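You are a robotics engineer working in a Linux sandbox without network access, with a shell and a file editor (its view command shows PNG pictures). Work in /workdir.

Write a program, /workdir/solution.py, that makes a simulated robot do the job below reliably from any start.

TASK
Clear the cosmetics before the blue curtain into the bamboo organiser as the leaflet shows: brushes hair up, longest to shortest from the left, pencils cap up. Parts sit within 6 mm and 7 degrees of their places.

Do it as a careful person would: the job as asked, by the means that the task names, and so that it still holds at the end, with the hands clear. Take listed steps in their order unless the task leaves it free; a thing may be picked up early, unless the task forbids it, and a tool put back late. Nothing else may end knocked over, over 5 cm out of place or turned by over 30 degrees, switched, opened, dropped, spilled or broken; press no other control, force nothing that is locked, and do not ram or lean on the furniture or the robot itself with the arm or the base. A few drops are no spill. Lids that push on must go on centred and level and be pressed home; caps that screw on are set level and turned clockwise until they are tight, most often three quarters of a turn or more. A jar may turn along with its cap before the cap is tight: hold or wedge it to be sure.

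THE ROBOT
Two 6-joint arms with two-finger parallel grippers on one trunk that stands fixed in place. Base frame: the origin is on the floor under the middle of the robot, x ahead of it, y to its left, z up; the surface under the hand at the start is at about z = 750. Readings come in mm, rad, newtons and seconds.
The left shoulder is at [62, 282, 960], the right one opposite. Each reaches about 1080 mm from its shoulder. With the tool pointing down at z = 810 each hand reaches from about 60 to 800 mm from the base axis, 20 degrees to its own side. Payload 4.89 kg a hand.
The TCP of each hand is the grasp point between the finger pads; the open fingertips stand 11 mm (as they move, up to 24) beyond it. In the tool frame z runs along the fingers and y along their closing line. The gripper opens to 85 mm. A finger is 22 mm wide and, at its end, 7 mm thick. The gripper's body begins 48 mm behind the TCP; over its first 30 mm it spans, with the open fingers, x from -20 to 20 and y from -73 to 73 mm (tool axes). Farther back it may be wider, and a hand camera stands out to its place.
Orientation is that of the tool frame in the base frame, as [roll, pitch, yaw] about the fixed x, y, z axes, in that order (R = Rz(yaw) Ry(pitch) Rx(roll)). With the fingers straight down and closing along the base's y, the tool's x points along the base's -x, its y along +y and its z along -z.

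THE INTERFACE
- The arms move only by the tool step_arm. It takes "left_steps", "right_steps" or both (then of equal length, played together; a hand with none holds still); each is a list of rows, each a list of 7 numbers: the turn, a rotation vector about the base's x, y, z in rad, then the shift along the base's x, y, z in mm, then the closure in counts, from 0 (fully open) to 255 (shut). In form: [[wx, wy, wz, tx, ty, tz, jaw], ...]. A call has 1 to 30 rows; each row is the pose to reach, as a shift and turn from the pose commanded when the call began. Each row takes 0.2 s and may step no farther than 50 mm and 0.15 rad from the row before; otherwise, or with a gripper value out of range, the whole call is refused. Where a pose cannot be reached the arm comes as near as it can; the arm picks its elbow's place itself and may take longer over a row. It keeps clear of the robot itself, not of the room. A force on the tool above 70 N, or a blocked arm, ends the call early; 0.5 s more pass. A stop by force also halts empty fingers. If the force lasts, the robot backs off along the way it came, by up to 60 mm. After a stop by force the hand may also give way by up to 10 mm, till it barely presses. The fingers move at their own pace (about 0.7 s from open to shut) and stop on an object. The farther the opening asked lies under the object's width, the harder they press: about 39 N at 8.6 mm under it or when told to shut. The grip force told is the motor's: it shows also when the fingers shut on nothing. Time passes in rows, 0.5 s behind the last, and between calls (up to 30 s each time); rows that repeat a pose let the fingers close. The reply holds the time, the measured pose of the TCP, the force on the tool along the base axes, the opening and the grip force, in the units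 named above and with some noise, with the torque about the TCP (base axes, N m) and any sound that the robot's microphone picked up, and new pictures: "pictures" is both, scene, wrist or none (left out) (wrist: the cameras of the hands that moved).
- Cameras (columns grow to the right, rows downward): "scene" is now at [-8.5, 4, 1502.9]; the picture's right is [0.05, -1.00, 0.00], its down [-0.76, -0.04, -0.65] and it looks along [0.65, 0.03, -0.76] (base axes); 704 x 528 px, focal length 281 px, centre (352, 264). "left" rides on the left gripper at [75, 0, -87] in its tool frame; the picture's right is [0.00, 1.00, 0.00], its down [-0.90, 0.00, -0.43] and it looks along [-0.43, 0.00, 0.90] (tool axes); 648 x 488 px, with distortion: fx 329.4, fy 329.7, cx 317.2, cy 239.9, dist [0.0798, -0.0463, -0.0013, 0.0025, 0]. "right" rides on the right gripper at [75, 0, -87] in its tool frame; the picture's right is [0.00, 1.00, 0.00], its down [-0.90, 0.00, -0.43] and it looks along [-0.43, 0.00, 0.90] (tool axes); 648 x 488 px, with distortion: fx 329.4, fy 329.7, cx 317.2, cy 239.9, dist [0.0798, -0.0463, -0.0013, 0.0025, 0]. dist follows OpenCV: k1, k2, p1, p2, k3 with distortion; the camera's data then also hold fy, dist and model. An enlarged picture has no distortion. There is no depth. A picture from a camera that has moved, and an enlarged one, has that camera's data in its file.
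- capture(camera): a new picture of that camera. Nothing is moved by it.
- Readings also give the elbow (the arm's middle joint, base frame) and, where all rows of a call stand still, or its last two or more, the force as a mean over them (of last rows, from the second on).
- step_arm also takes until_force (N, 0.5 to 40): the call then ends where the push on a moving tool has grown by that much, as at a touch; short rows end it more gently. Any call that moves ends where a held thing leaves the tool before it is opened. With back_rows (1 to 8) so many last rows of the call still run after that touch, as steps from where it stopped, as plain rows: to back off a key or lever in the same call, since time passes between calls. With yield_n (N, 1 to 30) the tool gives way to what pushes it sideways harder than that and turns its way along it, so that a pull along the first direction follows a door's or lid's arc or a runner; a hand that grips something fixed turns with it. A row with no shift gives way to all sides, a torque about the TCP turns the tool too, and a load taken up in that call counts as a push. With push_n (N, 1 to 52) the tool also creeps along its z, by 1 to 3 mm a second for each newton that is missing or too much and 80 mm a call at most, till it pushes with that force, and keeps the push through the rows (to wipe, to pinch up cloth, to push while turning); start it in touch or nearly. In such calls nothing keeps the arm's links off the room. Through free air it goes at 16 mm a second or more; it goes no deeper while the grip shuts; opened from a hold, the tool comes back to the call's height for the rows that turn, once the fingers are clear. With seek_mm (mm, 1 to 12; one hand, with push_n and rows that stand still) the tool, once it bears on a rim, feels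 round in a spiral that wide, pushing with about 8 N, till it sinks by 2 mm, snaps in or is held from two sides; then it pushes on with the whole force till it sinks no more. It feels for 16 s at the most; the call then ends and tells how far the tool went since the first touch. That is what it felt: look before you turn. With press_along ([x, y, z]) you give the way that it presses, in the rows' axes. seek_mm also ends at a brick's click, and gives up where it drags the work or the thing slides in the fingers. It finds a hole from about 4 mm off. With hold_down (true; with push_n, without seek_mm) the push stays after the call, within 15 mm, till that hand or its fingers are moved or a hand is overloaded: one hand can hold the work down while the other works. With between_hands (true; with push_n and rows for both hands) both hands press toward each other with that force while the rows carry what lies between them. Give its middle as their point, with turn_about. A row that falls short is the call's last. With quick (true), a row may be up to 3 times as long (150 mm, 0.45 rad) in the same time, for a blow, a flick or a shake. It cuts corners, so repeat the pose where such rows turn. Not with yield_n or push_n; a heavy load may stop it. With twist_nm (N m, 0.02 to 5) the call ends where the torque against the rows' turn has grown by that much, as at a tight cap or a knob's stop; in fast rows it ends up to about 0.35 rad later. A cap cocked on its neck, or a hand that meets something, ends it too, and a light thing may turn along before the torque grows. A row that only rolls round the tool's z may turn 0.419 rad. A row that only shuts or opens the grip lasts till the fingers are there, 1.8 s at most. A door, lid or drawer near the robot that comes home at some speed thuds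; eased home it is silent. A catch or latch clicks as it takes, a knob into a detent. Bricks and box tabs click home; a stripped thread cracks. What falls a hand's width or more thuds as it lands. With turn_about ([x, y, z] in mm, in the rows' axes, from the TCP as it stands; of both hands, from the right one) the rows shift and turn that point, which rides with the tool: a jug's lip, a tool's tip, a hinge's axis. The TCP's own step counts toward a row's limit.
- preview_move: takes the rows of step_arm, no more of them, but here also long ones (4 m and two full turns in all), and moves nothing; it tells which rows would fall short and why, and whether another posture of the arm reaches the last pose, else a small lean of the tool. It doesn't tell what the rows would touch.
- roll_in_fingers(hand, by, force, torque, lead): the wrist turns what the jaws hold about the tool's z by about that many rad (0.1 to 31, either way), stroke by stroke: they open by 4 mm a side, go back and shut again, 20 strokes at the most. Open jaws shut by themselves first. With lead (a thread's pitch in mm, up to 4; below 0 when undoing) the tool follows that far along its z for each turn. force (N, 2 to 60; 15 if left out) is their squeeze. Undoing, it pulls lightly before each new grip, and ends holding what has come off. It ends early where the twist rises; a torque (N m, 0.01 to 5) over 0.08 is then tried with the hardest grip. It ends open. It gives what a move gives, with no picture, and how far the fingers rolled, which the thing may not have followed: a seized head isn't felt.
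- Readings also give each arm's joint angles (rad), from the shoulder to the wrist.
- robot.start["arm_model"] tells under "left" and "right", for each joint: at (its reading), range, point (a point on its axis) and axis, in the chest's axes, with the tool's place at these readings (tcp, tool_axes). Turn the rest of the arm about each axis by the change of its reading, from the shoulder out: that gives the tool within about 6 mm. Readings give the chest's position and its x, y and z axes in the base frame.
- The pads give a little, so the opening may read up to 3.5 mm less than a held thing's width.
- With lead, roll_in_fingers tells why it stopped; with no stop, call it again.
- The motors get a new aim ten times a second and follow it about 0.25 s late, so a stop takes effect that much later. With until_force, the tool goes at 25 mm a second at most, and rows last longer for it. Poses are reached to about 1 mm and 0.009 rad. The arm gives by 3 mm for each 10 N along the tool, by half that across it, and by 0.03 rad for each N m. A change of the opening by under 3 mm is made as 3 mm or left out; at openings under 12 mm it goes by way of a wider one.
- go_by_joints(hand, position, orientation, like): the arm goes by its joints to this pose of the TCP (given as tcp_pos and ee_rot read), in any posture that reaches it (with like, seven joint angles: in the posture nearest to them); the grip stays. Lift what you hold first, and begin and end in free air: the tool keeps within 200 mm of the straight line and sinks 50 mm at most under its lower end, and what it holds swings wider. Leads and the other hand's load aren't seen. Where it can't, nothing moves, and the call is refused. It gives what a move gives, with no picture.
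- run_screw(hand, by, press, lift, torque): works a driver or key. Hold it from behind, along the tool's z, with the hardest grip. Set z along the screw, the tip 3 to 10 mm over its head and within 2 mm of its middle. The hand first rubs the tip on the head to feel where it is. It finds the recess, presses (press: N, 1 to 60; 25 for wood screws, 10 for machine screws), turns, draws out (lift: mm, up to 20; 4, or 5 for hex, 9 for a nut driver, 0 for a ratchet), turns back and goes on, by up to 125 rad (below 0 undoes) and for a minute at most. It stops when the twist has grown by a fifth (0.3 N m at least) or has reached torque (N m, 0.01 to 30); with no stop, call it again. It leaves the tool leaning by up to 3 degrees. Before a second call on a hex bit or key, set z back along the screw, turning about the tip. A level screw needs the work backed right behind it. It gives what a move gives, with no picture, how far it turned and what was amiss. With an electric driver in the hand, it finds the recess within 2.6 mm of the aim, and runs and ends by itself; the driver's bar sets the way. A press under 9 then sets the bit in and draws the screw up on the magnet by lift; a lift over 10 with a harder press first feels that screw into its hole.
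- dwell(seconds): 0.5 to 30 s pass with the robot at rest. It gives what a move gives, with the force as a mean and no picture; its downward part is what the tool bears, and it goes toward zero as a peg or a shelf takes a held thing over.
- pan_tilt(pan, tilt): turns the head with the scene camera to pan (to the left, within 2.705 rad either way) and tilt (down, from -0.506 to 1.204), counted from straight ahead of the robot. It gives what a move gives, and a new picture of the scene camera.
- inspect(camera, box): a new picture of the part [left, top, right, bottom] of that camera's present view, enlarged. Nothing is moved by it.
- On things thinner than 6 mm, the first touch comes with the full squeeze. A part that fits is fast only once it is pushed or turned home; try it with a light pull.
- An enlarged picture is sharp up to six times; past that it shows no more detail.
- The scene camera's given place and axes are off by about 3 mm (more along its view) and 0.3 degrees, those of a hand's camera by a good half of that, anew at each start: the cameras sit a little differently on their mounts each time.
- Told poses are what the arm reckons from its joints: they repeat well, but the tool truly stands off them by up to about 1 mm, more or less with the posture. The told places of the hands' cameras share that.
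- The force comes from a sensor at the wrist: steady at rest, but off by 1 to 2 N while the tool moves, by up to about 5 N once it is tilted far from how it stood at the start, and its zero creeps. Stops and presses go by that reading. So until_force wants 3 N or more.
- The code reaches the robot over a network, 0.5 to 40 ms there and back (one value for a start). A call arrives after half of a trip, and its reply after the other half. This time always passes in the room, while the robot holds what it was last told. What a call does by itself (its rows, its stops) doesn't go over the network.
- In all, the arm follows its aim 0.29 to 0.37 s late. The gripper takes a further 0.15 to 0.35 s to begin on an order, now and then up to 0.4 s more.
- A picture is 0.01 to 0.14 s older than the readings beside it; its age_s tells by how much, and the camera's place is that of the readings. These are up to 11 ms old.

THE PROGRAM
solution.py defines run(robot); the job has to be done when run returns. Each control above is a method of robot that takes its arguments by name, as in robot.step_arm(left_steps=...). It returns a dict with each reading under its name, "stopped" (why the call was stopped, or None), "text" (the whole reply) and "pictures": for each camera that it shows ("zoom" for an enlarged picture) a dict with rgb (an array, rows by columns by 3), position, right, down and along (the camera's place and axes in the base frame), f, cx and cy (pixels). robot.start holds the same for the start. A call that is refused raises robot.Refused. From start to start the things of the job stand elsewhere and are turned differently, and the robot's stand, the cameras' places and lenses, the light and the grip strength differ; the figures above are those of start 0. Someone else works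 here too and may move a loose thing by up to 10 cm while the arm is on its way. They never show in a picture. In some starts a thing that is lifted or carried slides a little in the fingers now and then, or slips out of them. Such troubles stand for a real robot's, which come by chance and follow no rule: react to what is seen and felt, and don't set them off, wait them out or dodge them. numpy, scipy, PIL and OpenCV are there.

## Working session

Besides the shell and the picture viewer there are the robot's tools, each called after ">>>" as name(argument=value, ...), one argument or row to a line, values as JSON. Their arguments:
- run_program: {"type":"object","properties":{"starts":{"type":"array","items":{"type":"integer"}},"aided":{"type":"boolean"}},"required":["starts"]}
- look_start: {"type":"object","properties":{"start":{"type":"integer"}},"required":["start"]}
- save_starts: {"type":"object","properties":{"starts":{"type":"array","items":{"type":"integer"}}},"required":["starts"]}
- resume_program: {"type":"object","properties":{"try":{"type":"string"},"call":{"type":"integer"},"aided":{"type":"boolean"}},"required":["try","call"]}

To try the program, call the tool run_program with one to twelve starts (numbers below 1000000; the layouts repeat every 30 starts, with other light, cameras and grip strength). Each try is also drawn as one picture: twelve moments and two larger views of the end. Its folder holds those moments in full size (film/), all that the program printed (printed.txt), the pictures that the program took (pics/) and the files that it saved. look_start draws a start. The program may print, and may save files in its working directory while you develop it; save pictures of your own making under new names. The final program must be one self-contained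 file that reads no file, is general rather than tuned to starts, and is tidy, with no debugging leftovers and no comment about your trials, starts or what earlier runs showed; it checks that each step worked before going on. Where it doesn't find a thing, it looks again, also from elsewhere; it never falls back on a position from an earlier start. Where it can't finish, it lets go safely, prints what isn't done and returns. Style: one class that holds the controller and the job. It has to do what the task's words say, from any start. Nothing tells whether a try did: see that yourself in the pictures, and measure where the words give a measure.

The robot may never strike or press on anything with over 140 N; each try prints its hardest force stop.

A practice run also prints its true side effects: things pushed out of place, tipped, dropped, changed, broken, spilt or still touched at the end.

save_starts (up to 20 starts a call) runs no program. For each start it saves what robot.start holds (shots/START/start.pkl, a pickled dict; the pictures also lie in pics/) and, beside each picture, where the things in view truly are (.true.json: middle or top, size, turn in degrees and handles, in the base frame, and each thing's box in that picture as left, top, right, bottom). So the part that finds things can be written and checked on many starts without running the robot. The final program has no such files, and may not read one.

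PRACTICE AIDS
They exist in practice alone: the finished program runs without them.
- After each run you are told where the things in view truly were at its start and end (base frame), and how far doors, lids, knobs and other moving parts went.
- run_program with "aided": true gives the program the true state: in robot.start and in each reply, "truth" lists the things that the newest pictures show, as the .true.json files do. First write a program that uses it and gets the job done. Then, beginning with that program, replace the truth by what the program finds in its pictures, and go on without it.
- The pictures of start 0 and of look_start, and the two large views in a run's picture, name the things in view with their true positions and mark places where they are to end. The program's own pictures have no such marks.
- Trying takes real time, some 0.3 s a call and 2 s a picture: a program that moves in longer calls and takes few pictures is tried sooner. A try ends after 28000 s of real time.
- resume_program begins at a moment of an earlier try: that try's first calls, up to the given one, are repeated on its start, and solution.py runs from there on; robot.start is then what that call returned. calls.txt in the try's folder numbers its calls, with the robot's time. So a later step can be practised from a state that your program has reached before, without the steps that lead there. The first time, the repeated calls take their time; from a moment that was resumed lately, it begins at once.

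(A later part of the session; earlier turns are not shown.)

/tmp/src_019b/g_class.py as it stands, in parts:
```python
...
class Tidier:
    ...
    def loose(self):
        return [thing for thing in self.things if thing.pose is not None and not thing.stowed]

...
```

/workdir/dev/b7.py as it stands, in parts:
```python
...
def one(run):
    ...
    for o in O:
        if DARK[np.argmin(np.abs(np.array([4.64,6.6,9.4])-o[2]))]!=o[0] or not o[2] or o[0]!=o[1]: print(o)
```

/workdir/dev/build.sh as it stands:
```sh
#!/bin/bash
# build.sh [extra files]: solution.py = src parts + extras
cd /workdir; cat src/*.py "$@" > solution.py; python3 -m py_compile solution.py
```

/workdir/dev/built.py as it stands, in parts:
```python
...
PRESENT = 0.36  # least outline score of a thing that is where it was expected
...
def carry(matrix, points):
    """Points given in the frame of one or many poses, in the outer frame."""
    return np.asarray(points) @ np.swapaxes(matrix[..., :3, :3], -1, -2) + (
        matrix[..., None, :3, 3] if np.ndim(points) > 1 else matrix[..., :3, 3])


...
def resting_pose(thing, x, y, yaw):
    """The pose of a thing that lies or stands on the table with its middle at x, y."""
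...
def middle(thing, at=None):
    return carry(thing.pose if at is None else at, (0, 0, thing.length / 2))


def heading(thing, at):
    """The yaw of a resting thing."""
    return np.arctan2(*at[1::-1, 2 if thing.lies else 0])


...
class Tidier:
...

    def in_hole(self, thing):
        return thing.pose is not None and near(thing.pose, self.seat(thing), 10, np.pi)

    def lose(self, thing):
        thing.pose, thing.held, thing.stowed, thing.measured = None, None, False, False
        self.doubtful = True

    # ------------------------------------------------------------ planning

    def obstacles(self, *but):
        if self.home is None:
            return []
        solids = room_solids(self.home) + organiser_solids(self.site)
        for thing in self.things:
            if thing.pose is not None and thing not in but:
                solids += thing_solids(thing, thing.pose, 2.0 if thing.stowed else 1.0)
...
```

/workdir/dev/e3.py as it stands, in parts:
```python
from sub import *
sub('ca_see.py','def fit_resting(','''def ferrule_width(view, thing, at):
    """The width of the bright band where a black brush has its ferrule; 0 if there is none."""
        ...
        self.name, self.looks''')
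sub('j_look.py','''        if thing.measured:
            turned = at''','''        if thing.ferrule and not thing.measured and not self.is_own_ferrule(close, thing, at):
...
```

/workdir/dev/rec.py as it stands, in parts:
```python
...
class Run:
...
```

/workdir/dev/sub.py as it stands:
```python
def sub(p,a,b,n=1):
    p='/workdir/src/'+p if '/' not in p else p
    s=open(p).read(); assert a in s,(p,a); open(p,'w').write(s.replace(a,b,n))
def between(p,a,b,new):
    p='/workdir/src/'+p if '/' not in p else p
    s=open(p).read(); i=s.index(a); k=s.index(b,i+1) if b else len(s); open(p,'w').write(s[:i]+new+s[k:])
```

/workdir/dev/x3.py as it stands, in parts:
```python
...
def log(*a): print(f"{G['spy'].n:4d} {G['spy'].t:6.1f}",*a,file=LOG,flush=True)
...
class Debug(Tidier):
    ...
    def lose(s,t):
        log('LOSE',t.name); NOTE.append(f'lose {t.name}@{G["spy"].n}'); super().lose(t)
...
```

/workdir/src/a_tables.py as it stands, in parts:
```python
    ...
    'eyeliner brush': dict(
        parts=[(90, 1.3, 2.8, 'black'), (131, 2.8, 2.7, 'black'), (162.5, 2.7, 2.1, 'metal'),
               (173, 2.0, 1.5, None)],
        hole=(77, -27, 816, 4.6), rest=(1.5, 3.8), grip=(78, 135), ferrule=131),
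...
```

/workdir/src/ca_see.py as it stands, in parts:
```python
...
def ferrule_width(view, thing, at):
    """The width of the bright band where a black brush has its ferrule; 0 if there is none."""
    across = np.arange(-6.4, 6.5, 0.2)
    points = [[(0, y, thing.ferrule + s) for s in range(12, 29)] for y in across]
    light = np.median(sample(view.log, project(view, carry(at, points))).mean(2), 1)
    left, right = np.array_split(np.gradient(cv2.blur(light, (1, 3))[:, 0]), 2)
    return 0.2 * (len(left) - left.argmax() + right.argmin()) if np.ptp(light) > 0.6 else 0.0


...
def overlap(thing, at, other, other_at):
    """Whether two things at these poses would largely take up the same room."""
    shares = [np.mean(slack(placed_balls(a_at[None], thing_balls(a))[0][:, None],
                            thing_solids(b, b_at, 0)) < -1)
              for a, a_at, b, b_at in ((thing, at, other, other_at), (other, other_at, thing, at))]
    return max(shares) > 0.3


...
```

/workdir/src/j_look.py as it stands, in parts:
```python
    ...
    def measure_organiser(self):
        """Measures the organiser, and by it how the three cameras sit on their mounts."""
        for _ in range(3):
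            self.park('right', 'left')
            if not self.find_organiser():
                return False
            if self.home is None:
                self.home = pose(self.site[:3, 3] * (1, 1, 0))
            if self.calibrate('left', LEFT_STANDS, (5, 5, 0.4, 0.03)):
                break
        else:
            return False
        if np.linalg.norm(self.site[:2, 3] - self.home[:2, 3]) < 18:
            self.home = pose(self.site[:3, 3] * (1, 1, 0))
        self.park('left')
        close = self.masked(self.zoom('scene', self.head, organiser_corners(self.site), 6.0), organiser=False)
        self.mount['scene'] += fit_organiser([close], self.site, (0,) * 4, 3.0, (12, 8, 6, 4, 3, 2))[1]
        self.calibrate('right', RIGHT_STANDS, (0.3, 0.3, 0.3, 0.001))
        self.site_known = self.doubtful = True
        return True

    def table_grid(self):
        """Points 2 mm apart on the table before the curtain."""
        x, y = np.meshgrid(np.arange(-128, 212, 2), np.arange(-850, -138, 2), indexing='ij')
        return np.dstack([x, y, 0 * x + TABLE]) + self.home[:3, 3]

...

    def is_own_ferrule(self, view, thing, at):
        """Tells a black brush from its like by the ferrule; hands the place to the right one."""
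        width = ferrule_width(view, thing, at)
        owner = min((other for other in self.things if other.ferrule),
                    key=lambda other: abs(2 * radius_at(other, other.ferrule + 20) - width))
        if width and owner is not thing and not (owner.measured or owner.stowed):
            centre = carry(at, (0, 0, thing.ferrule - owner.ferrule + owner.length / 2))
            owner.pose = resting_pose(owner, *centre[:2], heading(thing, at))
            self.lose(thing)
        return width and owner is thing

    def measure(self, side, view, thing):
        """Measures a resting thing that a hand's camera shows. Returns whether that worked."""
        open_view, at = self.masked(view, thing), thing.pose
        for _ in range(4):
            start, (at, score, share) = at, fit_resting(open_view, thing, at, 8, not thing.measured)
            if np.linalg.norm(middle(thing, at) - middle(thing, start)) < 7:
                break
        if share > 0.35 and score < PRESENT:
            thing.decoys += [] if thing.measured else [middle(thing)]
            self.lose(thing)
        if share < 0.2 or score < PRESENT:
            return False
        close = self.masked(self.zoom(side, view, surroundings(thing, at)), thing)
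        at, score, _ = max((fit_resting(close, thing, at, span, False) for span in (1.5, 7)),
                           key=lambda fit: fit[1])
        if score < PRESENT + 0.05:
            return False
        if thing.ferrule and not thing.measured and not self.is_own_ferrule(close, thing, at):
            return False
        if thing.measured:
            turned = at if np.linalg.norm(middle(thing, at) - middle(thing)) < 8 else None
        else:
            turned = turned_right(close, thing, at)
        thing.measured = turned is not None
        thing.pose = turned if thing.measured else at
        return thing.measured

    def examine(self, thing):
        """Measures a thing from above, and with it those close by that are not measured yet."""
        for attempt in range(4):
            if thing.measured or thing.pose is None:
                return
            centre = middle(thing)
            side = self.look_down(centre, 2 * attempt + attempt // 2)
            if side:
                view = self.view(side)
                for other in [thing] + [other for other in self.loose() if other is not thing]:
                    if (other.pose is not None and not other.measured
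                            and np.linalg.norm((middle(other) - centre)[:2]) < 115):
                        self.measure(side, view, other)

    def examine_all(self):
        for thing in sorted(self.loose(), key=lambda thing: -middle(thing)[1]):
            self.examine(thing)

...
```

View /workdir/pics/a.png

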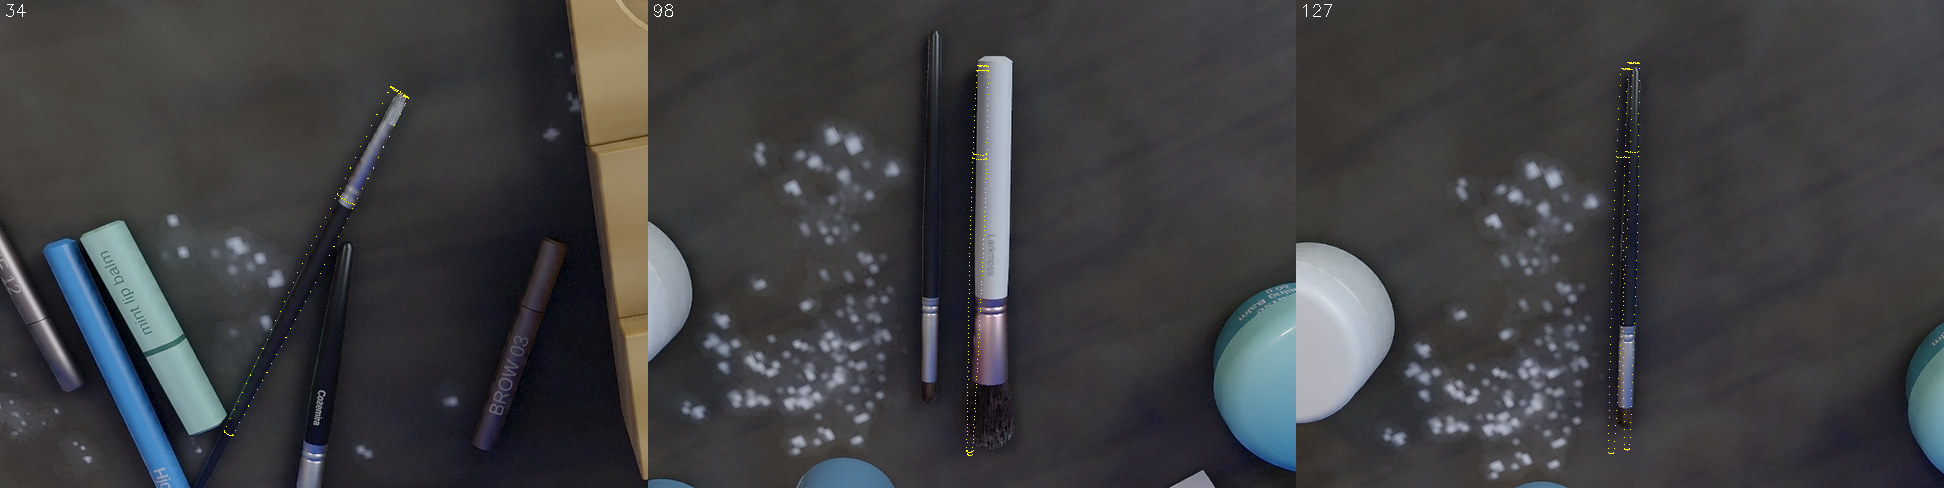

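```bash
cd /workdir/dev && export OMP_NUM_THREADS=1 OPENBLAS_NUM_THREADS=1; cat > t2.py <<'E'
from rec import *
from collections import Counter
for d in sorted(sum((glob.glob(g) for g in sys.argv[1:]),[])):
    R=Run(d); c=Counter()
    for r in R.rec:
        if r['kind']=='plan':
            for n,(p,h,s,m) in r['things'].items():
                if p is not None and not s and not m: c[n+('*' if n==r['name'] else '')]+=1
    if c: print(d[-8:],dict(c))
E
python3 t2.py '/workdir/runs/019_*' '/workdir/runs/018_*' | cut -c1-220
```

```text
8_start0 {'lotion pump bottle': 6}
8_start1 {'lotion pump bottle': 47}
_start13 {'lotion pump bottle': 3}
_start16 {'lotion pump bottle': 25}
_start19 {'lotion pump bottle': 1}
_start22 {'lotion pump bottle': 2}
_start25 {'lotion pump bottle': 3}
_start27 {'lotion pump bottle': 1, 'cleansing balm jar': 1}
_start28 {'lotion pump bottle': 38, 'cleansing balm jar': 4}
8_start3 {'foundation bottle': 37}
8_start5 {'toner bottle': 18, 'toner bottle*': 1, 'cleansing balm jar': 4}
8_start9 {'toner bottle': 77, 'toner bottle*': 2, 'lotion pump bottle': 7, 'cleansing balm jar': 2}
_start72 {'foundation bottle': 2, 'foundation bottle*': 21}
```

```bash
cd /workdir/dev && cat > e4.py <<'E'
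from sub import *
sub('ca_see.py',"for s in range(12, 29)]","for s in range(19, 31)]")
sub('ca_see.py',"""    return 0.2 * (len(left) - left.argmax() + right.argmin()) if np.ptp(light) > 0.6 else 0.0
""","""    bright = light[np.abs(across) < 1.5].mean() - min(light[0], light[-1]) > 0.5
    return 0.2 * (len(left) - left.argmax() + right.argmin()) * bright
""")
between('j_look.py','    def is_own_ferrule','    def measure(self','''    def is_own_ferrule(self, view, thing, at):
        """Tells a black brush from its like by the ferrule, and hands the place to the right one."""
        width = ferrule_width(view, thing, at)
        if not width:
            return False
        owner = min((other for other in self.things if other.ferrule),
                    key=lambda other: abs(np.log(2 * other.parts[-2][2] / width)))
        if owner is not thing and not (owner.measured or owner.stowed):
            centre = carry(at, (0, 0, thing.ferrule - owner.ferrule + owner.length / 2))
            owner.pose = resting_pose(owner, *centre[:2], heading(thing, at))
            self.lose(thing)
        return owner is thing

''')
sub('j_look.py','''        if share > 0.35 and score < PRESENT:
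            thing.decoys += [] if thing.measured else [middle(thing)]
            self.lose(thing)
        if share < 0.2 or score < PRESENT:
            return False
''','''        taken = any(overlap(thing, at, other, other.pose)
                    for other in self.loose() if other.measured and not thing.measured)
        if taken or share > 0.35 and score < PRESENT:
            self.reject(thing)
        if taken or share < 0.2 or score < PRESENT:
            return False
''')
sub('j_look.py','''                        self.measure(side, view, other)

''','''                        self.measure(side, view, other)
        if thing.pose is not None and thing.lies and not thing.measured:
            self.reject(thing)

''')
sub('g_class.py','''    # ------------------------------------------------------------ planning''' if False else '''        self.doubtful = True
''','''        self.doubtful = True

    def reject(self, thing):
        """Gives up a place at which a close look does not show the thing."""
        thing.decoys += [] if thing.measured else [middle(thing)]
        self.lose(thing)
''') if False else None
s=open('/workdir/src/g_class.py').read()
s+='''
    def reject(self, thing):
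        """Gives up a place at which a close look does not show the thing."""
        thing.decoys += [] if thing.measured else [middle(thing)]
        self.lose(thing)
'''
open('/workdir/src/g_class.py','w').write(s)
E
python3 e4.py; export OMP_NUM_THREADS=1 OPENBLAS_NUM_THREADS=1; sed -i 's/DARK\[np.argmin(np.abs(np.array(\[4.64,6.6,9.4\])-o\[2\]))\]/DARK[np.argmin(np.abs(np.log(np.array([4.2,6.6,9.4])\/(o[2]+.01))))]/' b7.py; python3 b7.py; cd ..; tail -12 src/g_class.py; dev/build.sh dev/x3.py; cp -r src /tmp/src_020
```

```text
eyeliner brush True [3.8 4.  4.2 4.6 4.8]
eyeliner brush False [0.   3.16 4.   4.6  4.8 ]
lip brush True [0.   5.4  7.   7.64 8.2 ]
lip brush False [0.   2.86 6.6  7.2  7.2 ]
eyeshadow brush True [ 8.4   8.88  9.8   9.8  10.  ]
eyeshadow brush False [3.6  8.29 9.4  9.8  9.8 ]
('eyeliner brush', 'eyeliner brush', np.float64(0.0), '_start22', 113, np.False_)
('lip brush', 'lip brush', np.float64(5.2), '_start22', 247, np.False_)
('lip brush', 'lip brush', np.float64(5.2), '_start27', 325, np.False_)
('eyeshadow brush', 'eyeliner brush', np.float64(3.6), '_start62', 103, np.False_)
('eyeliner brush', 'lip brush', np.float64(3.8000000000000003), '_start75', 34, np.True_)
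('lip brush', 'eyeliner brush', np.float64(7.800000000000001), '_start75', 98, np.True_)
('lip brush', 'eyeliner brush', np.float64(8.200000000000001), '_start75', 104, np.True_)
('lip brush', 'eyeliner brush', np.float64(0.0), '_start75', 124, np.False_)
('lip brush', 'eyeliner brush', np.float64(0.0), '_start75', 127, np.True_)
('lip brush', 'eyeliner brush', np.float64(0.0), '_start75', 130, np.False_)
('lip brush', 'eyeliner brush', np.float64(0.0), '_start75', 146, np.False_)
('eyeliner brush', 'lip brush', np.float64(4.0), '_start75', 222, np.False_)
('eyeliner brush', 'lip brush', np.float64(4.6000000000000005), '_start75', 240, np.False_)
('eyeliner brush', 'lip brush', np.float64(4.4), '_start75', 257, np.False_)

    def in_hole(self, thing):
        return thing.pose is not None and near(thing.pose, self.seat(thing), 10, np.pi)

    def lose(self, thing):
        thing.pose, thing.held, thing.stowed, thing.measured = None, None, False, False
        self.doubtful = True

    def reject(self, thing):
        """Gives up a place at which a close look does not show the thing."""
        thing.decoys += [] if thing.measured else [middle(thing)]
        self.lose(thing)
```

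```bash
cd /workdir && sed -i "s/(162.5, 2.7, 2.1, 'metal')/(162.5, 2.7, 1.9, 'metal')/; s/(173, 2.0, 1.5, None)/(173, 1.9, 1.5, None)/" src/a_tables.py && dev/build.sh dev/x3.py && cp src/*.py /tmp/src_020/
```

```text
(no output)
```

>>> run_program(
  starts=[80,81,83,84,86,89,90,93,94,99,102,105],
  aided=true,
)

```text
start 80: the program ran to its end; ended at 908 s after 496 calls; force stops 0; side effects: none; picture: runs/020_start80/film.png
truly, at the start (base frame, mm): bamboo organiser middle [562.0, 365.0, 783.0], turned -90.0 degrees; face cream jar middle [696.0, -70.0, 770.0], turned -70.0 degrees; cleansing balm jar middle [698.0, -144.0, 767.0], turned -90.0 degrees; face powder jar middle [676.0, -216.0, 769.0], turned -100.0 degrees; foundation bottle middle [692.0, -18.0, 777.0], turned -84.0 degrees; toner bottle middle [719.0, -374.0, 827.0], turned -53.0 degrees; lotion pump bottle middle [569.0, -383.0, 822.0], turned 158.0 degrees; lip balm middle [599.0, 35.0, 757.0], turned -174.0 degrees; eyeliner pen middle [567.0, -169.0, 754.0], turned -18.0 degrees; eyebrow pencil middle [665.0, 161.0, 755.0], turned 82.0 degrees; lip liner middle [553.0, -12.0, 754.0], turned -176.0 degrees; powder brush middle [618.0, -101.0, 757.0], turned 120.0 degrees; eyeliner brush middle [604.0, 83.0, 753.0], turned -37.0 degrees; eyebrow brush middle [649.0, 19.0, 756.0], turned -85.0 degrees; blush brush middle [664.0, -274.0, 757.0], turned 165.0 degrees; lip brush middle [554.0, -285.0, 753.0], turned 153.0 degrees
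truly, at the end (base frame, mm): bamboo organiser middle [562.0, 365.0, 783.0], turned -90.0 degrees; face cream jar middle [511.0, 487.0, 776.0], turned -11.0 degrees; cleansing balm jar middle [511.0, 395.0, 773.0], turned -151.0 degrees; face powder jar middle [511.0, 309.0, 775.0], turned -140.0 degrees; foundation bottle middle [512.0, 233.0, 783.0], turned -90.0 degrees; toner bottle middle [613.0, 500.0, 833.0], turned 21.0 degrees; lotion pump bottle middle [614.0, 430.0, 828.0], turned -90.0 degrees; lip balm middle [588.0, 361.0, 792.0], turned -177.0 degrees; eyeliner pen middle [587.0, 310.0, 806.0], turned 180.0 degrees; powder brush middle [645.0, 370.0, 847.0], turned 180.0 degrees; eyeliner brush middle [635.0, 339.0, 842.0], turned -171.0 degrees; eyebrow brush middle [639.0, 307.0, 841.0], turned -180.0 degrees; blush brush middle [639.0, 276.0, 837.0], turned -150.0 degrees; lip brush middle [638.0, 241.0, 831.0], turned -151.0 degrees; eyeshadow brush middle [637.0, 213.0, 820.0], turned -160.0 degrees; toner cap middle [613.0, 500.0, 909.0], turned 21.0 degrees
All is in the organiser.
t 908 calls 496

start 81: the program ran to its end; ended at 681 s after 382 calls; force stops 0; side effects: none; picture: runs/020_start81/film.png
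truly, at the start (base frame, mm): bamboo organiser middle [662.0, 365.0, 783.0], turned -90.0 degrees; face cream jar middle [807.0, -84.0, 770.0], turned -70.0 degrees; cleansing balm jar middle [640.0, -394.0, 767.0], turned 31.0 degrees; face powder jar middle [783.0, -216.0, 769.0], turned -94.0 degrees; foundation bottle middle [792.0, -18.0, 777.0], turned -84.0 degrees; toner bottle middle [825.0, -433.0, 827.0], turned -54.0 degrees; lotion pump bottle middle [831.0, -339.0, 822.0], turned -90.0 degrees; lip balm middle [699.0, 35.0, 757.0], turned -174.0 degrees; eyeliner pen middle [623.0, -146.0, 754.0], turned -20.0 degrees; eyebrow pencil middle [768.0, 162.0, 755.0], turned 65.0 degrees; lip liner middle [602.0, -11.0, 754.0], turned -178.0 degrees; powder brush middle [702.0, -105.0, 757.0], turned 113.0 degrees; eyeliner brush middle [704.0, 83.0, 753.0], turned -37.0 degrees; eyebrow brush middle [749.0, 19.0, 756.0], turned -85.0 degrees; blush brush middle [781.0, -279.0, 757.0], turned 160.0 degrees; lip brush middle [689.0, -277.0, 753.0], turned 147.0 degrees
truly, at the end (base frame, mm): bamboo organiser middle [662.0, 365.0, 783.0], turned -90.0 degrees; face cream jar middle [807.0, -84.0, 770.0], turned -70.0 degrees; cleansing balm jar middle [640.0, -394.0, 767.0], turned 31.0 degrees; face powder jar middle [783.0, -216.0, 769.0], turned -94.0 degrees; foundation bottle middle [792.0, -18.0, 777.0], turned -84.0 degrees; toner bottle middle [825.0, -433.0, 827.0], turned -54.0 degrees; lotion pump bottle middle [614.0, 94.0, 822.0], turned -90.0 degrees; lip balm middle [688.0, 360.0, 792.0], turned 180.0 degrees; eyeliner pen middle [688.0, 309.0, 806.0], turned 179.0 degrees; eyebrow pencil middle [687.0, 249.0, 795.0], turned -180.0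 degrees; lip liner middle [687.0, 226.0, 798.0], turned -78.0 degrees; eyeliner brush middle [738.0, 343.0, 842.0], turned -180.0 degrees; eyebrow brush middle [739.0, 306.0, 841.0], turned 180.0 degrees; blush brush middle [740.0, 274.0, 837.0], turned -140.0 degrees; lip brush middle [737.0, 243.0, 831.0], turned 164.0 degrees; eyeshadow brush middle [737.0, 213.0, 821.0], turned -169.0 degrees
Not done: toner bottle, lotion pump bottle, face cream jar, cleansing balm jar, face powder jar, foundation bottle
t 681 calls 382 noroute@382; grasp toner bottle failed@382; noroute@382; grasp toner bottle failed@382; noroute@382; grasp toner bottle failed@382; noroute@382; grasp toner bottle failed@382; noplan toner bottle; noroute@382; noroute@382; noroute@382; noroute@382; noroute@382; noroute@382; noroute@382; noroute@382; noroute@382; noroute@382; noroute@382; noroute@382; noroute@382; noroute@382; noroute@382; noroute@382

start 83: the program ran to its end; ended at 949 s after 497 calls; force stops 0; side effects: none; picture: runs/020_start83/film.png
truly, at the start (base frame, mm): bamboo organiser middle [662.0, 365.0, 783.0], turned -90.0 degrees; face cream jar middle [796.0, -70.0, 770.0], turned -70.0 degrees; cleansing balm jar middle [798.0, -144.0, 767.0], turned -90.0 degrees; face powder jar middle [776.0, -216.0, 769.0], turned -100.0 degrees; foundation bottle middle [792.0, -18.0, 777.0], turned -84.0 degrees; toner bottle middle [759.0, -419.0, 827.0], turned -64.0 degrees; lotion pump bottle middle [623.0, -365.0, 822.0], turned 118.0 degrees; lip balm middle [617.0, 71.0, 757.0], turned -150.0 degrees; eyeliner pen middle [611.0, -170.0, 754.0], turned -25.0 degrees; eyebrow pencil middle [732.0, 162.0, 755.0], turned 58.0 degrees; lip liner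 middle [658.0, -6.0, 754.0], turned -178.0 degrees; powder brush middle [677.0, -108.0, 757.0], turned 104.0 degrees; eyeliner brush middle [704.0, 83.0, 753.0], turned -37.0 degrees; eyebrow brush middle [749.0, 19.0, 756.0], turned -85.0 degrees; blush brush middle [778.0, -311.0, 757.0], turned -179.0 degrees; lip brush middle [631.0, -264.0, 753.0], turned 150.0 degrees
truly, at the end (base frame, mm): bamboo organiser middle [662.0, 365.0, 783.0], turned -90.0 degrees; face cream jar middle [612.0, 487.0, 776.0], turned -10.0 degrees; cleansing balm jar middle [612.0, 396.0, 773.0], turned 4.0 degrees; face powder jar middle [612.0, 310.0, 775.0], turned -40.0 degrees; foundation bottle middle [612.0, 233.0, 783.0], turned -90.0 degrees; toner bottle middle [714.0, 500.0, 833.0], turned -17.0 degrees; lotion pump bottle middle [714.0, 429.0, 828.0], turned -91.0 degrees; lip balm middle [687.0, 360.0, 792.0], turned -180.0 degrees; eyeliner pen middle [688.0, 310.0, 806.0], turned -178.0 degrees; powder brush middle [745.0, 370.0, 847.0], turned -180.0 degrees; eyeliner brush middle [735.0, 340.0, 842.0], turned -170.0 degrees; eyebrow brush middle [738.0, 307.0, 841.0], turned 180.0 degrees; blush brush middle [738.0, 276.0, 837.0], turned -150.0 degrees; lip brush middle [736.0, 243.0, 831.0], turned -151.0 degrees; eyeshadow brush middle [737.0, 214.0, 821.0], turned -170.0 degrees; toner cap middle [714.0, 500.0, 909.0], turned -17.0 degrees
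All is in the organiser.
t 949 calls 497 grasp lotion pump bottle failed@374; grasp lotion pump bottle failed@380

start 84: the program ran to its end; ended at 1002 s after 523 calls; force stops 0; side effects: none; picture: runs/020_start84/film.png
truly, at the start (base frame, mm): bamboo organiser middle [512.0, 265.0, 783.0], turned -90.0 degrees; face cream jar middle [645.0, -170.0, 770.0], turned -70.0 degrees; cleansing balm jar middle [648.0, -244.0, 767.0], turned -90.0 degrees; face powder jar middle [626.0, -316.0, 769.0], turned -100.0 degrees; foundation bottle middle [642.0, -118.0, 777.0], turned -84.0 degrees; toner bottle middle [495.0, -494.0, 827.0], turned 36.0 degrees; lotion pump bottle middle [621.0, -462.0, 822.0], turned 179.0 degrees; lip balm middle [549.0, -65.0, 757.0], turned -174.0 degrees; eyeliner pen middle [508.0, -266.0, 754.0], turned -34.0 degrees; eyebrow pencil middle [582.0, 62.0, 755.0], turned 58.0 degrees; lip liner middle [521.0, -110.0, 754.0], turned -173.0 degrees; powder brush middle [568.0, -201.0, 757.0], turned 120.0 degrees; eyeliner brush middle [554.0, -17.0, 753.0], turned -37.0 degrees; eyebrow brush middle [599.0, -81.0, 756.0], turned -85.0 degrees; blush brush middle [631.0, -379.0, 757.0], turned 160.0 degrees; lip brush middle [552.0, -378.0, 753.0], turned 156.0 degrees
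truly, at the end (base frame, mm): bamboo organiser middle [512.0, 265.0, 783.0], turned -90.0 degrees; face cream jar middle [462.0, 388.0, 776.0], turned 0.0 degrees; cleansing balm jar middle [462.0, 296.0, 773.0], turned -59.0 degrees; face powder jar middle [463.0, 210.0, 775.0], turned -60.0 degrees; foundation bottle middle [462.0, 133.0, 783.0], turned -90.0 degrees; toner bottle middle [566.0, 399.0, 833.0], turned 127.0 degrees; lotion pump bottle middle [564.0, 330.0, 828.0], turned -91.0 degrees; lip balm middle [537.0, 261.0, 792.0], turned 180.0 degrees; eyeliner pen middle [538.0, 210.0, 806.0], turned 179.0 degrees; eyebrow pencil middle [538.0, 150.0, 795.0], turned 180.0 degrees; lip liner middle [538.0, 127.0, 798.0], turned -93.0 degrees; powder brush middle [594.0, 270.0, 847.0], turned 180.0 degrees; eyeliner brush middle [586.0, 240.0, 842.0], turned -180.0 degrees; eyebrow brush middle [589.0, 207.0, 841.0], turned 180.0 degrees; blush brush middle [589.0, 177.0, 837.0], turned -91.0 degrees; lip brush middle [586.0, 143.0, 831.0], turned 159.0 degrees
All is in the organiser.
t 1002 calls 523 lose lip brush@35; noroute@520

start 86: the program ran to its end; ended at 1033 s after 554 calls; force stops 0; side effects: none; picture: runs/020_start86/film.png
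truly, at the start (base frame, mm): bamboo organiser middle [712.0, 315.0, 783.0], turned -90.0 degrees; face cream jar middle [845.0, -120.0, 770.0], turned -70.0 degrees; cleansing balm jar middle [848.0, -194.0, 767.0], turned -90.0 degrees; face powder jar middle [826.0, -266.0, 769.0], turned -100.0 degrees; foundation bottle middle [842.0, -68.0, 777.0], turned -84.0 degrees; toner bottle middle [869.0, -428.0, 827.0], turned -130.0 degrees; lotion pump bottle middle [722.0, -432.0, 822.0], turned -138.0 degrees; lip balm middle [749.0, -15.0, 757.0], turned -174.0 degrees; eyeliner pen middle [663.0, -203.0, 754.0], turned -47.0 degrees; eyebrow pencil middle [782.0, 112.0, 755.0], turned 58.0 degrees; lip liner middle [721.0, -60.0, 754.0], turned -173.0 degrees; powder brush middle [743.0, -155.0, 757.0], turned 116.0 degrees; eyeliner brush middle [754.0, 33.0, 753.0], turned -37.0 degrees; eyebrow brush middle [799.0, -31.0, 756.0], turned -85.0 degrees; blush brush middle [832.0, -333.0, 757.0], turned 163.0 degrees; lip brush middle [705.0, -316.0, 753.0], turned 146.0 degrees
truly, at the end (base frame, mm): bamboo organiser middle [712.0, 315.0, 783.0], turned -90.0 degrees; face cream jar middle [661.0, 436.0, 776.0], turned -10.0 degrees; cleansing balm jar middle [662.0, 344.0, 773.0], turned 4.0 degrees; face powder jar middle [662.0, 257.0, 775.0], turned -30.0 degrees; foundation bottle middle [662.0, 182.0, 783.0], turned -90.0 degrees; toner bottle middle [765.0, 450.0, 833.0], turned -79.0 degrees; lotion pump bottle middle [764.0, 378.0, 828.0], turned -90.0 degrees; lip balm middle [738.0, 310.0, 792.0], turned -180.0 degrees; eyeliner pen middle [739.0, 260.0, 806.0], turned -180.0 degrees; powder brush middle [794.0, 320.0, 847.0], turned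 180.0 degrees; eyeliner brush middle [785.0, 290.0, 842.0], turned -170.0 degrees; eyebrow brush middle [790.0, 257.0, 841.0], turned -180.0 degrees; blush brush middle [789.0, 225.0, 837.0], turned -149.0 degrees; lip brush middle [787.0, 192.0, 831.0], turned -150.0 degrees; eyeshadow brush middle [787.0, 163.0, 820.0], turned -172.0 degrees; face cream jar lid middle [661.0, 436.0, 799.0], turned -10.0 degrees
All is in the organiser.
t 1033 calls 554

start 89: the program ran to its end; ended at 1100 s after 571 calls; force stops 0; side effects: none; picture: runs/020_start89/film.png
truly, at the start (base frame, mm): bamboo organiser middle [612.0, 315.0, 783.0], turned -90.0 degrees; face cream jar middle [757.0, -136.0, 770.0], turned -71.0 degrees; cleansing balm jar middle [757.0, -210.0, 767.0], turned -91.0 degrees; face powder jar middle [577.0, -412.0, 769.0], turned -100.0 degrees; foundation bottle middle [742.0, -68.0, 777.0], turned -84.0 degrees; toner bottle middle [785.0, -473.0, 827.0], turned -34.0 degrees; lotion pump bottle middle [781.0, -389.0, 822.0], turned -90.0 degrees; lip balm middle [649.0, -15.0, 757.0], turned -174.0 degrees; eyeliner pen middle [579.0, -163.0, 754.0], turned -52.0 degrees; eyebrow pencil middle [682.0, 112.0, 755.0], turned 58.0 degrees; lip liner middle [621.0, -60.0, 754.0], turned -173.0 degrees; powder brush middle [671.0, -156.0, 757.0], turned 117.0 degrees; eyeliner brush middle [654.0, 33.0, 753.0], turned -37.0 degrees; eyebrow brush middle [699.0, -31.0, 756.0], turned -85.0 degrees; blush brush middle [727.0, -327.0, 757.0], turned 165.0 degrees; lip brush middle [616.0, -308.0, 753.0], turned 152.0 degrees
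truly, at the end (base frame, mm): bamboo organiser middle [612.0, 315.0, 783.0], turned -90.0 degrees; face cream jar middle [560.0, 436.0, 776.0], turned -2.0 degrees; cleansing balm jar middle [562.0, 344.0, 773.0], turned -59.0 degrees; face powder jar middle [560.0, 258.0, 775.0], turned -42.0 degrees; foundation bottle middle [563.0, 182.0, 783.0], turned -91.0 degrees; toner bottle middle [663.0, 448.0, 833.0], turned 20.0 degrees; lotion pump bottle middle [664.0, 378.0, 828.0], turned -86.0 degrees; lip balm middle [639.0, 310.0, 792.0], turned -179.0 degrees; eyeliner pen middle [639.0, 259.0, 806.0], turned -180.0 degrees; powder brush middle [694.0, 320.0, 847.0], turned -179.0 degrees; eyeliner brush middle [685.0, 290.0, 842.0], turned -170.0 degrees; eyebrow brush middle [689.0, 256.0, 841.0], turned -170.0 degrees; blush brush middle [690.0, 226.0, 837.0], turned -150.0 degrees; lip brush middle [687.0, 193.0, 831.0], turned -11.0 degrees; eyeshadow brush middle [687.0, 163.0, 820.0], turned -171.0 degrees; toner cap middle [663.0, 448.0, 909.0], turned 20.0 degrees
truly, parts that move: pencil drawer slides from 0 (shut) to 190 (open) mm: 68 at the start, 68 to 68 on the way, 68 at the end; lotion pump slides from 0 (shut) to 9 (open) mm: -0 at the start, -0 to -0 on the way, -0 at the end
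All is in the organiser.
t 1100 calls 571 lose lip brush@197; insert face powder jar failed@509; lose face powder jar@511

start 90: the program ran to its end; ended at 960 s after 503 calls; force stops 0; side effects: none; picture: runs/020_start90/film.png
truly, at the start (base frame, mm): bamboo organiser middle [562.0, 365.0, 783.0], turned -90.0 degrees; face cream jar middle [696.0, -70.0, 770.0], turned -70.0 degrees; cleansing balm jar middle [698.0, -144.0, 767.0], turned -90.0 degrees; face powder jar middle [676.0, -216.0, 769.0], turned -100.0 degrees; foundation bottle middle [692.0, -18.0, 777.0], turned -84.0 degrees; toner bottle middle [516.0, -398.0, 827.0], turned 160.0 degrees; lotion pump bottle middle [722.0, -418.0, 822.0], turned 101.0 degrees; lip balm middle [599.0, 35.0, 757.0], turned -174.0 degrees; eyeliner pen middle [518.0, -132.0, 754.0], turned -31.0 degrees; eyebrow pencil middle [634.0, 165.0, 755.0], turned 65.0 degrees; lip liner middle [527.0, -12.0, 754.0], turned 178.0 degrees; powder brush middle [601.0, -117.0, 757.0], turned 91.0 degrees; eyeliner brush middle [604.0, 83.0, 753.0], turned -37.0 degrees; eyebrow brush middle [649.0, 19.0, 756.0], turned -85.0 degrees; blush brush middle [665.0, -321.0, 757.0], turned 165.0 degrees; lip brush middle [595.0, -267.0, 753.0], turned 153.0 degrees
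truly, at the end (base frame, mm): bamboo organiser middle [562.0, 365.0, 783.0], turned -90.0 degrees; face cream jar middle [512.0, 488.0, 776.0], turned -10.0 degrees; cleansing balm jar middle [512.0, 395.0, 773.0], turned -150.0 degrees; face powder jar middle [512.0, 309.0, 775.0], turned -60.0 degrees; foundation bottle middle [512.0, 234.0, 783.0], turned -90.0 degrees; toner bottle middle [615.0, 499.0, 833.0], turned -129.0 degrees; lotion pump bottle middle [615.0, 431.0, 828.0], turned -91.0 degrees; lip balm middle [588.0, 360.0, 792.0], turned 179.0 degrees; eyeliner pen middle [588.0, 310.0, 806.0], turned 180.0 degrees; powder brush middle [644.0, 370.0, 847.0], turned 180.0 degrees; eyeliner brush middle [641.0, 342.0, 842.0], turned 180.0 degrees; eyebrow brush middle [639.0, 307.0, 841.0], turned 180.0 degrees; blush brush middle [639.0, 277.0, 837.0], turned -150.0 degrees; lip brush middle [640.0, 246.0, 831.0], turned -150.0 degrees; eyeshadow brush middle [641.0, 215.0, 821.0], turned -170.0 degrees; toner cap middle [615.0, 499.0, 909.0], turned -129.0 degrees
All is in the organiser.
t 960 calls 503

start 93: the program ran to its end; ended at 976 s after 509 calls; force stops 0; side effects: none; picture: runs/020_start93/film.png
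truly, at the start (base frame, mm): bamboo organiser middle [651.0, 418.0, 783.0], turned -90.0 degrees; face cream jar middle [796.0, -20.0, 770.0], turned -70.0 degrees; cleansing balm jar middle [798.0, -94.0, 767.0], turned -90.0 degrees; face powder jar middle [626.0, -340.0, 769.0], turned -46.0 degrees; foundation bottle middle [792.0, 32.0, 777.0], turned -84.0 degrees; toner bottle middle [830.0, -376.0, 827.0], turned 156.0 degrees; lotion pump bottle middle [831.0, -289.0, 822.0], turned -90.0 degrees; lip balm middle [699.0, 85.0, 757.0], turned -174.0 degrees; eyeliner pen middle [606.0, -56.0, 754.0], turned -24.0 degrees; eyebrow pencil middle [732.0, 212.0, 755.0], turned 58.0 degrees; lip liner middle [650.0, 41.0, 754.0], turned -180.0 degrees; powder brush middle [698.0, -55.0, 757.0], turned 122.0 degrees; eyeliner brush middle [704.0, 133.0, 753.0], turned -37.0 degrees; eyebrow brush middle [749.0, 69.0, 756.0], turned -85.0 degrees; blush brush middle [742.0, -197.0, 757.0], turned 158.0 degrees; lip brush middle [676.0, -216.0, 753.0], turned 169.0 degrees
truly, at the end (base frame, mm): bamboo organiser middle [651.0, 418.0, 783.0], turned -90.0 degrees; face cream jar middle [600.0, 539.0, 776.0], turned -10.0 degrees; cleansing balm jar middle [600.0, 447.0, 773.0], turned -122.0 degrees; face powder jar middle [600.0, 360.0, 775.0], turned 13.0 degrees; foundation bottle middle [601.0, 284.0, 783.0], turned -90.0 degrees; toner bottle middle [704.0, 552.0, 833.0], turned -156.0 degrees; lotion pump bottle middle [704.0, 482.0, 828.0], turned -88.0 degrees; lip balm middle [676.0, 413.0, 792.0], turned -178.0 degrees; eyeliner pen middle [677.0, 361.0, 806.0], turned 178.0 degrees; powder brush middle [734.0, 425.0, 847.0], turned 180.0 degrees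; eyeliner brush middle [730.0, 388.0, 842.0], turned -180.0 degrees; eyebrow brush middle [728.0, 359.0, 841.0], turned -150.0 degrees; blush brush middle [728.0, 328.0, 837.0], turned -140.0 degrees; lip brush middle [726.0, 296.0, 831.0], turned -150.0 degrees; eyeshadow brush middle [726.0, 266.0, 821.0], turned -170.0 degrees; toner cap middle [704.0, 552.0, 909.0], turned -156.0 degrees
All is in the organiser.
t 976 calls 509

start 94: the program ran to its end; ended at 919 s after 503 calls; force stops 0; side effects: none; picture: runs/020_start94/film.png
truly, at the start (base frame, mm): bamboo organiser middle [612.0, 265.0, 783.0], turned -90.0 degrees; face cream jar middle [745.0, -170.0, 770.0], turned -70.0 degrees; cleansing balm jar middle [748.0, -244.0, 767.0], turned -90.0 degrees; face powder jar middle [726.0, -316.0, 769.0], turned -100.0 degrees; foundation bottle middle [742.0, -118.0, 777.0], turned -84.0 degrees; toner bottle middle [570.0, -468.0, 827.0], turned -139.0 degrees; lotion pump bottle middle [743.0, -480.0, 822.0], turned -71.0 degrees; lip balm middle [549.0, -18.0, 757.0], turned 152.0 degrees; eyeliner pen middle [569.0, -261.0, 754.0], turned -33.0 degrees; eyebrow pencil middle [682.0, 62.0, 755.0], turned 58.0 degrees; lip liner middle [621.0, -110.0, 754.0], turned -173.0 degrees; powder brush middle [643.0, -210.0, 757.0], turned 110.0 degrees; eyeliner brush middle [654.0, -17.0, 753.0], turned -37.0 degrees; eyebrow brush middle [699.0, -81.0, 756.0], turned -85.0 degrees; blush brush middle [731.0, -384.0, 757.0], turned 159.0 degrees; lip brush middle [579.0, -364.0, 753.0], turned 169.0 degrees
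truly, at the end (base frame, mm): bamboo organiser middle [612.0, 265.0, 783.0], turned -90.0 degrees; face cream jar middle [561.0, 387.0, 776.0], turned 0.0 degrees; cleansing balm jar middle [562.0, 295.0, 773.0], turned -69.0 degrees; face powder jar middle [560.0, 208.0, 775.0], turned -40.0 degrees; foundation bottle middle [562.0, 133.0, 783.0], turned -90.0 degrees; toner bottle middle [662.0, 400.0, 833.0], turned -70.0 degrees; lotion pump bottle middle [664.0, 329.0, 828.0], turned -91.0 degrees; lip balm middle [638.0, 261.0, 792.0], turned -180.0 degrees; eyeliner pen middle [638.0, 210.0, 806.0], turned -179.0 degrees; powder brush middle [694.0, 271.0, 847.0], turned 180.0 degrees; eyeliner brush middle [694.0, 239.0, 842.0], turned 180.0 degrees; eyebrow brush middle [689.0, 207.0, 841.0], turned -170.0 degrees; blush brush middle [689.0, 177.0, 837.0], turned -150.0 degrees; lip brush middle [686.0, 143.0, 831.0], turned -160.0 degrees; eyeshadow brush middle [687.0, 113.0, 821.0], turned -160.0 degrees; toner cap middle [662.0, 400.0, 909.0], turned -70.0 degrees
All is in the organiser.
t 919 calls 503

start 99: the program ran to its end; ended at 1291 s after 713 calls; force stops 0; side effects: foundation/cap on the floor; foundation broken; foundation/cap was pushed out of place; picture: runs/020_start99/film.png
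truly, at the start (base frame, mm): bamboo organiser middle [662.0, 465.0, 783.0], turned -90.0 degrees; face cream jar middle [773.0, -5.0, 770.0], turned -87.0 degrees; cleansing balm jar middle [669.0, -288.0, 767.0], turned 83.0 degrees; face powder jar middle [776.0, -116.0, 769.0], turned -100.0 degrees; foundation bottle middle [809.0, 77.0, 777.0], turned -75.0 degrees; toner bottle middle [838.0, -359.0, 827.0], turned -92.0 degrees; lotion pump bottle middle [831.0, -239.0, 822.0], turned -90.0 degrees; lip balm middle [626.0, 157.0, 757.0], turned -150.0 degrees; eyeliner pen middle [631.0, -82.0, 754.0], turned -32.0 degrees; eyebrow pencil middle [767.0, 264.0, 755.0], turned 62.0 degrees; lip liner middle [635.0, 95.0, 754.0], turned 178.0 degrees; powder brush middle [697.0, -16.0, 757.0], turned 110.0 degrees; eyeliner brush middle [704.0, 183.0, 753.0], turned -37.0 degrees; eyebrow brush middle [749.0, 119.0, 756.0], turned -85.0 degrees; blush brush middle [781.0, -179.0, 757.0], turned 160.0 degrees; lip brush middle [703.0, -172.0, 753.0], turned 157.0 degrees
truly, at the end (base frame, mm): bamboo organiser middle [662.0, 465.0, 783.0], turned -90.0 degrees; face cream jar middle [612.0, 587.0, 776.0], turned -78.0 degrees; cleansing balm jar middle [612.0, 496.0, 773.0], turned 114.0 degrees; face powder jar middle [611.0, 409.0, 775.0], turned -140.0 degrees; foundation bottle middle [7650.0, -2202.0, -59973.0], turned -96.0 degrees; toner bottle middle [714.0, 599.0, 833.0], turned -11.0 degrees; lotion pump bottle middle [713.0, 529.0, 828.0], turned -88.0 degrees; lip balm middle [689.0, 461.0, 792.0], turned -180.0 degrees; eyeliner pen middle [689.0, 411.0, 806.0], turned -179.0 degrees; powder brush middle [744.0, 470.0, 847.0], turned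 180.0 degrees; eyeliner brush middle [735.0, 435.0, 842.0], turned -171.0 degrees; eyebrow brush middle [740.0, 407.0, 841.0], turned -160.0 degrees; blush brush middle [738.0, 377.0, 837.0], turned -150.0 degrees; lip brush middle [736.0, 346.0, 831.0], turned -161.0 degrees; eyeshadow brush middle [736.0, 314.0, 820.0], turned -180.0 degrees; lotion pump middle [715.0, 529.0, 913.0], slid to -0.0 (shut 0.0, open 9.0)
truly, parts that move: lotion pump slides from 0 (shut) to 9 (open) mm: -0 at the start, -0 to -0 on the way, -0 at the end; pencil drawer slides from 0 (shut) to 190 (open) mm: 68 at the start, 68 to 68 on the way, 68 at the end
Not done: foundation bottle
t 1290 calls 713 grasp blush brush failed@145; insert foundation bottle failed@497; lose foundation bottle@498

start 102: the program ran to its end; ended at 900 s after 492 calls; force stops 0; side effects: none; picture: runs/020_start102/film.png
truly, at the start (base frame, mm): bamboo organiser middle [562.0, 365.0, 783.0], turned -90.0 degrees; face cream jar middle [696.0, -70.0, 770.0], turned -70.0 degrees; cleansing balm jar middle [698.0, -144.0, 767.0], turned -90.0 degrees; face powder jar middle [676.0, -216.0, 769.0], turned -100.0 degrees; foundation bottle middle [692.0, -18.0, 777.0], turned -84.0 degrees; toner bottle middle [540.0, -365.0, 827.0], turned -94.0 degrees; lotion pump bottle middle [721.0, -408.0, 822.0], turned 165.0 degrees; lip balm middle [533.0, 59.0, 757.0], turned -175.0 degrees; eyeliner pen middle [566.0, -171.0, 754.0], turned -14.0 degrees; eyebrow pencil middle [663.0, 163.0, 755.0], turned 69.0 degrees; lip liner middle [548.0, -6.0, 754.0], turned -179.0 degrees; powder brush middle [618.0, -101.0, 757.0], turned 120.0 degrees; eyeliner brush middle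 [604.0, 83.0, 753.0], turned -37.0 degrees; eyebrow brush middle [649.0, 19.0, 756.0], turned -85.0 degrees; blush brush middle [681.0, -285.0, 757.0], turned 163.0 degrees; lip brush middle [571.0, -266.0, 753.0], turned 150.0 degrees
truly, at the end (base frame, mm): bamboo organiser middle [562.0, 365.0, 783.0], turned -90.0 degrees; face cream jar middle [510.0, 486.0, 776.0], turned -6.0 degrees; cleansing balm jar middle [512.0, 394.0, 773.0], turned -160.0 degrees; face powder jar middle [511.0, 308.0, 775.0], turned -59.0 degrees; foundation bottle middle [512.0, 232.0, 783.0], turned -90.0 degrees; toner bottle middle [614.0, 499.0, 833.0], turned -34.0 degrees; lotion pump bottle middle [613.0, 428.0, 828.0], turned -93.0 degrees; lip balm middle [587.0, 360.0, 792.0], turned -179.0 degrees; eyeliner pen middle [590.0, 309.0, 806.0], turned 180.0 degrees; powder brush middle [643.0, 372.0, 847.0], turned 180.0 degrees; eyeliner brush middle [644.0, 339.0, 842.0], turned -180.0 degrees; eyebrow brush middle [638.0, 307.0, 841.0], turned -170.0 degrees; blush brush middle [639.0, 275.0, 837.0], turned -150.0 degrees; lip brush middle [638.0, 242.0, 831.0], turned -151.0 degrees; eyeshadow brush middle [637.0, 215.0, 820.0], turned -172.0 degrees; toner cap middle [614.0, 499.0, 909.0], turned -34.0 degrees
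truly, parts that move: lotion pump slides from 0 (shut) to 9 (open) mm: -0 at the start, -0 to -0 on the way, -0 at the end
All is in the organiser.
t 900 calls 492 insert face cream jar failed@405; lose face cream jar@406

start 105: the program ran to its end; ended at 933 s after 512 calls; force stops 0; side effects: none; picture: runs/020_start105/film.png
truly, at the start (base frame, mm): bamboo organiser middle [563.0, 417.0, 783.0], turned -90.0 degrees; face cream jar middle [710.0, -26.0, 770.0], turned -76.0 degrees; cleansing balm jar middle [705.0, -100.0, 767.0], turned -95.0 degrees; face powder jar middle [559.0, -344.0, 769.0], turned 22.0 degrees; foundation bottle middle [692.0, 32.0, 777.0], turned -84.0 degrees; toner bottle middle [693.0, -309.0, 827.0], turned 177.0 degrees; lotion pump bottle middle [668.0, -392.0, 822.0], turned 1.0 degrees; lip balm middle [599.0, 85.0, 757.0], turned -174.0 degrees; eyeliner pen middle [525.0, -25.0, 754.0], turned -48.0 degrees; eyebrow pencil middle [632.0, 212.0, 755.0], turned 58.0 degrees; lip liner middle [571.0, 40.0, 754.0], turned -173.0 degrees; powder brush middle [618.0, -51.0, 757.0], turned 120.0 degrees; eyeliner brush middle [604.0, 133.0, 753.0], turned -37.0 degrees; eyebrow brush middle [649.0, 69.0, 756.0], turned -85.0 degrees; blush brush middle [618.0, -201.0, 757.0], turned 155.0 degrees; lip brush middle [595.0, -217.0, 753.0], turned 153.0 degrees
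truly, at the end (base frame, mm): bamboo organiser middle [563.0, 417.0, 783.0], turned -90.0 degrees; face cream jar middle [512.0, 540.0, 776.0], turned -5.0 degrees; cleansing balm jar middle [513.0, 448.0, 773.0], turned -62.0 degrees; face powder jar middle [512.0, 361.0, 775.0], turned 63.0 degrees; foundation bottle middle [513.0, 285.0, 783.0], turned -90.0 degrees; toner bottle middle [614.0, 553.0, 833.0], turned -83.0 degrees; lotion pump bottle middle [616.0, 483.0, 828.0], turned -89.0 degrees; lip balm middle [589.0, 413.0, 792.0], turned -180.0 degrees; eyeliner pen middle [590.0, 364.0, 806.0], turned -170.0 degrees; powder brush middle [644.0, 423.0, 847.0], turned -180.0 degrees; eyeliner brush middle [643.0, 394.0, 842.0], turned -170.0 degrees; eyebrow brush middle [640.0, 360.0, 841.0], turned -180.0 degrees; blush brush middle [639.0, 329.0, 837.0], turned -150.0 degrees; lip brush middle [637.0, 299.0, 831.0], turned -160.0 degrees; eyeshadow brush middle [641.0, 267.0, 821.0], turned -178.0 degrees; toner cap middle [614.0, 553.0, 909.0], turned -83.0 degrees
All is in the organiser.
t 933 calls 512 lose lip brush@34
```

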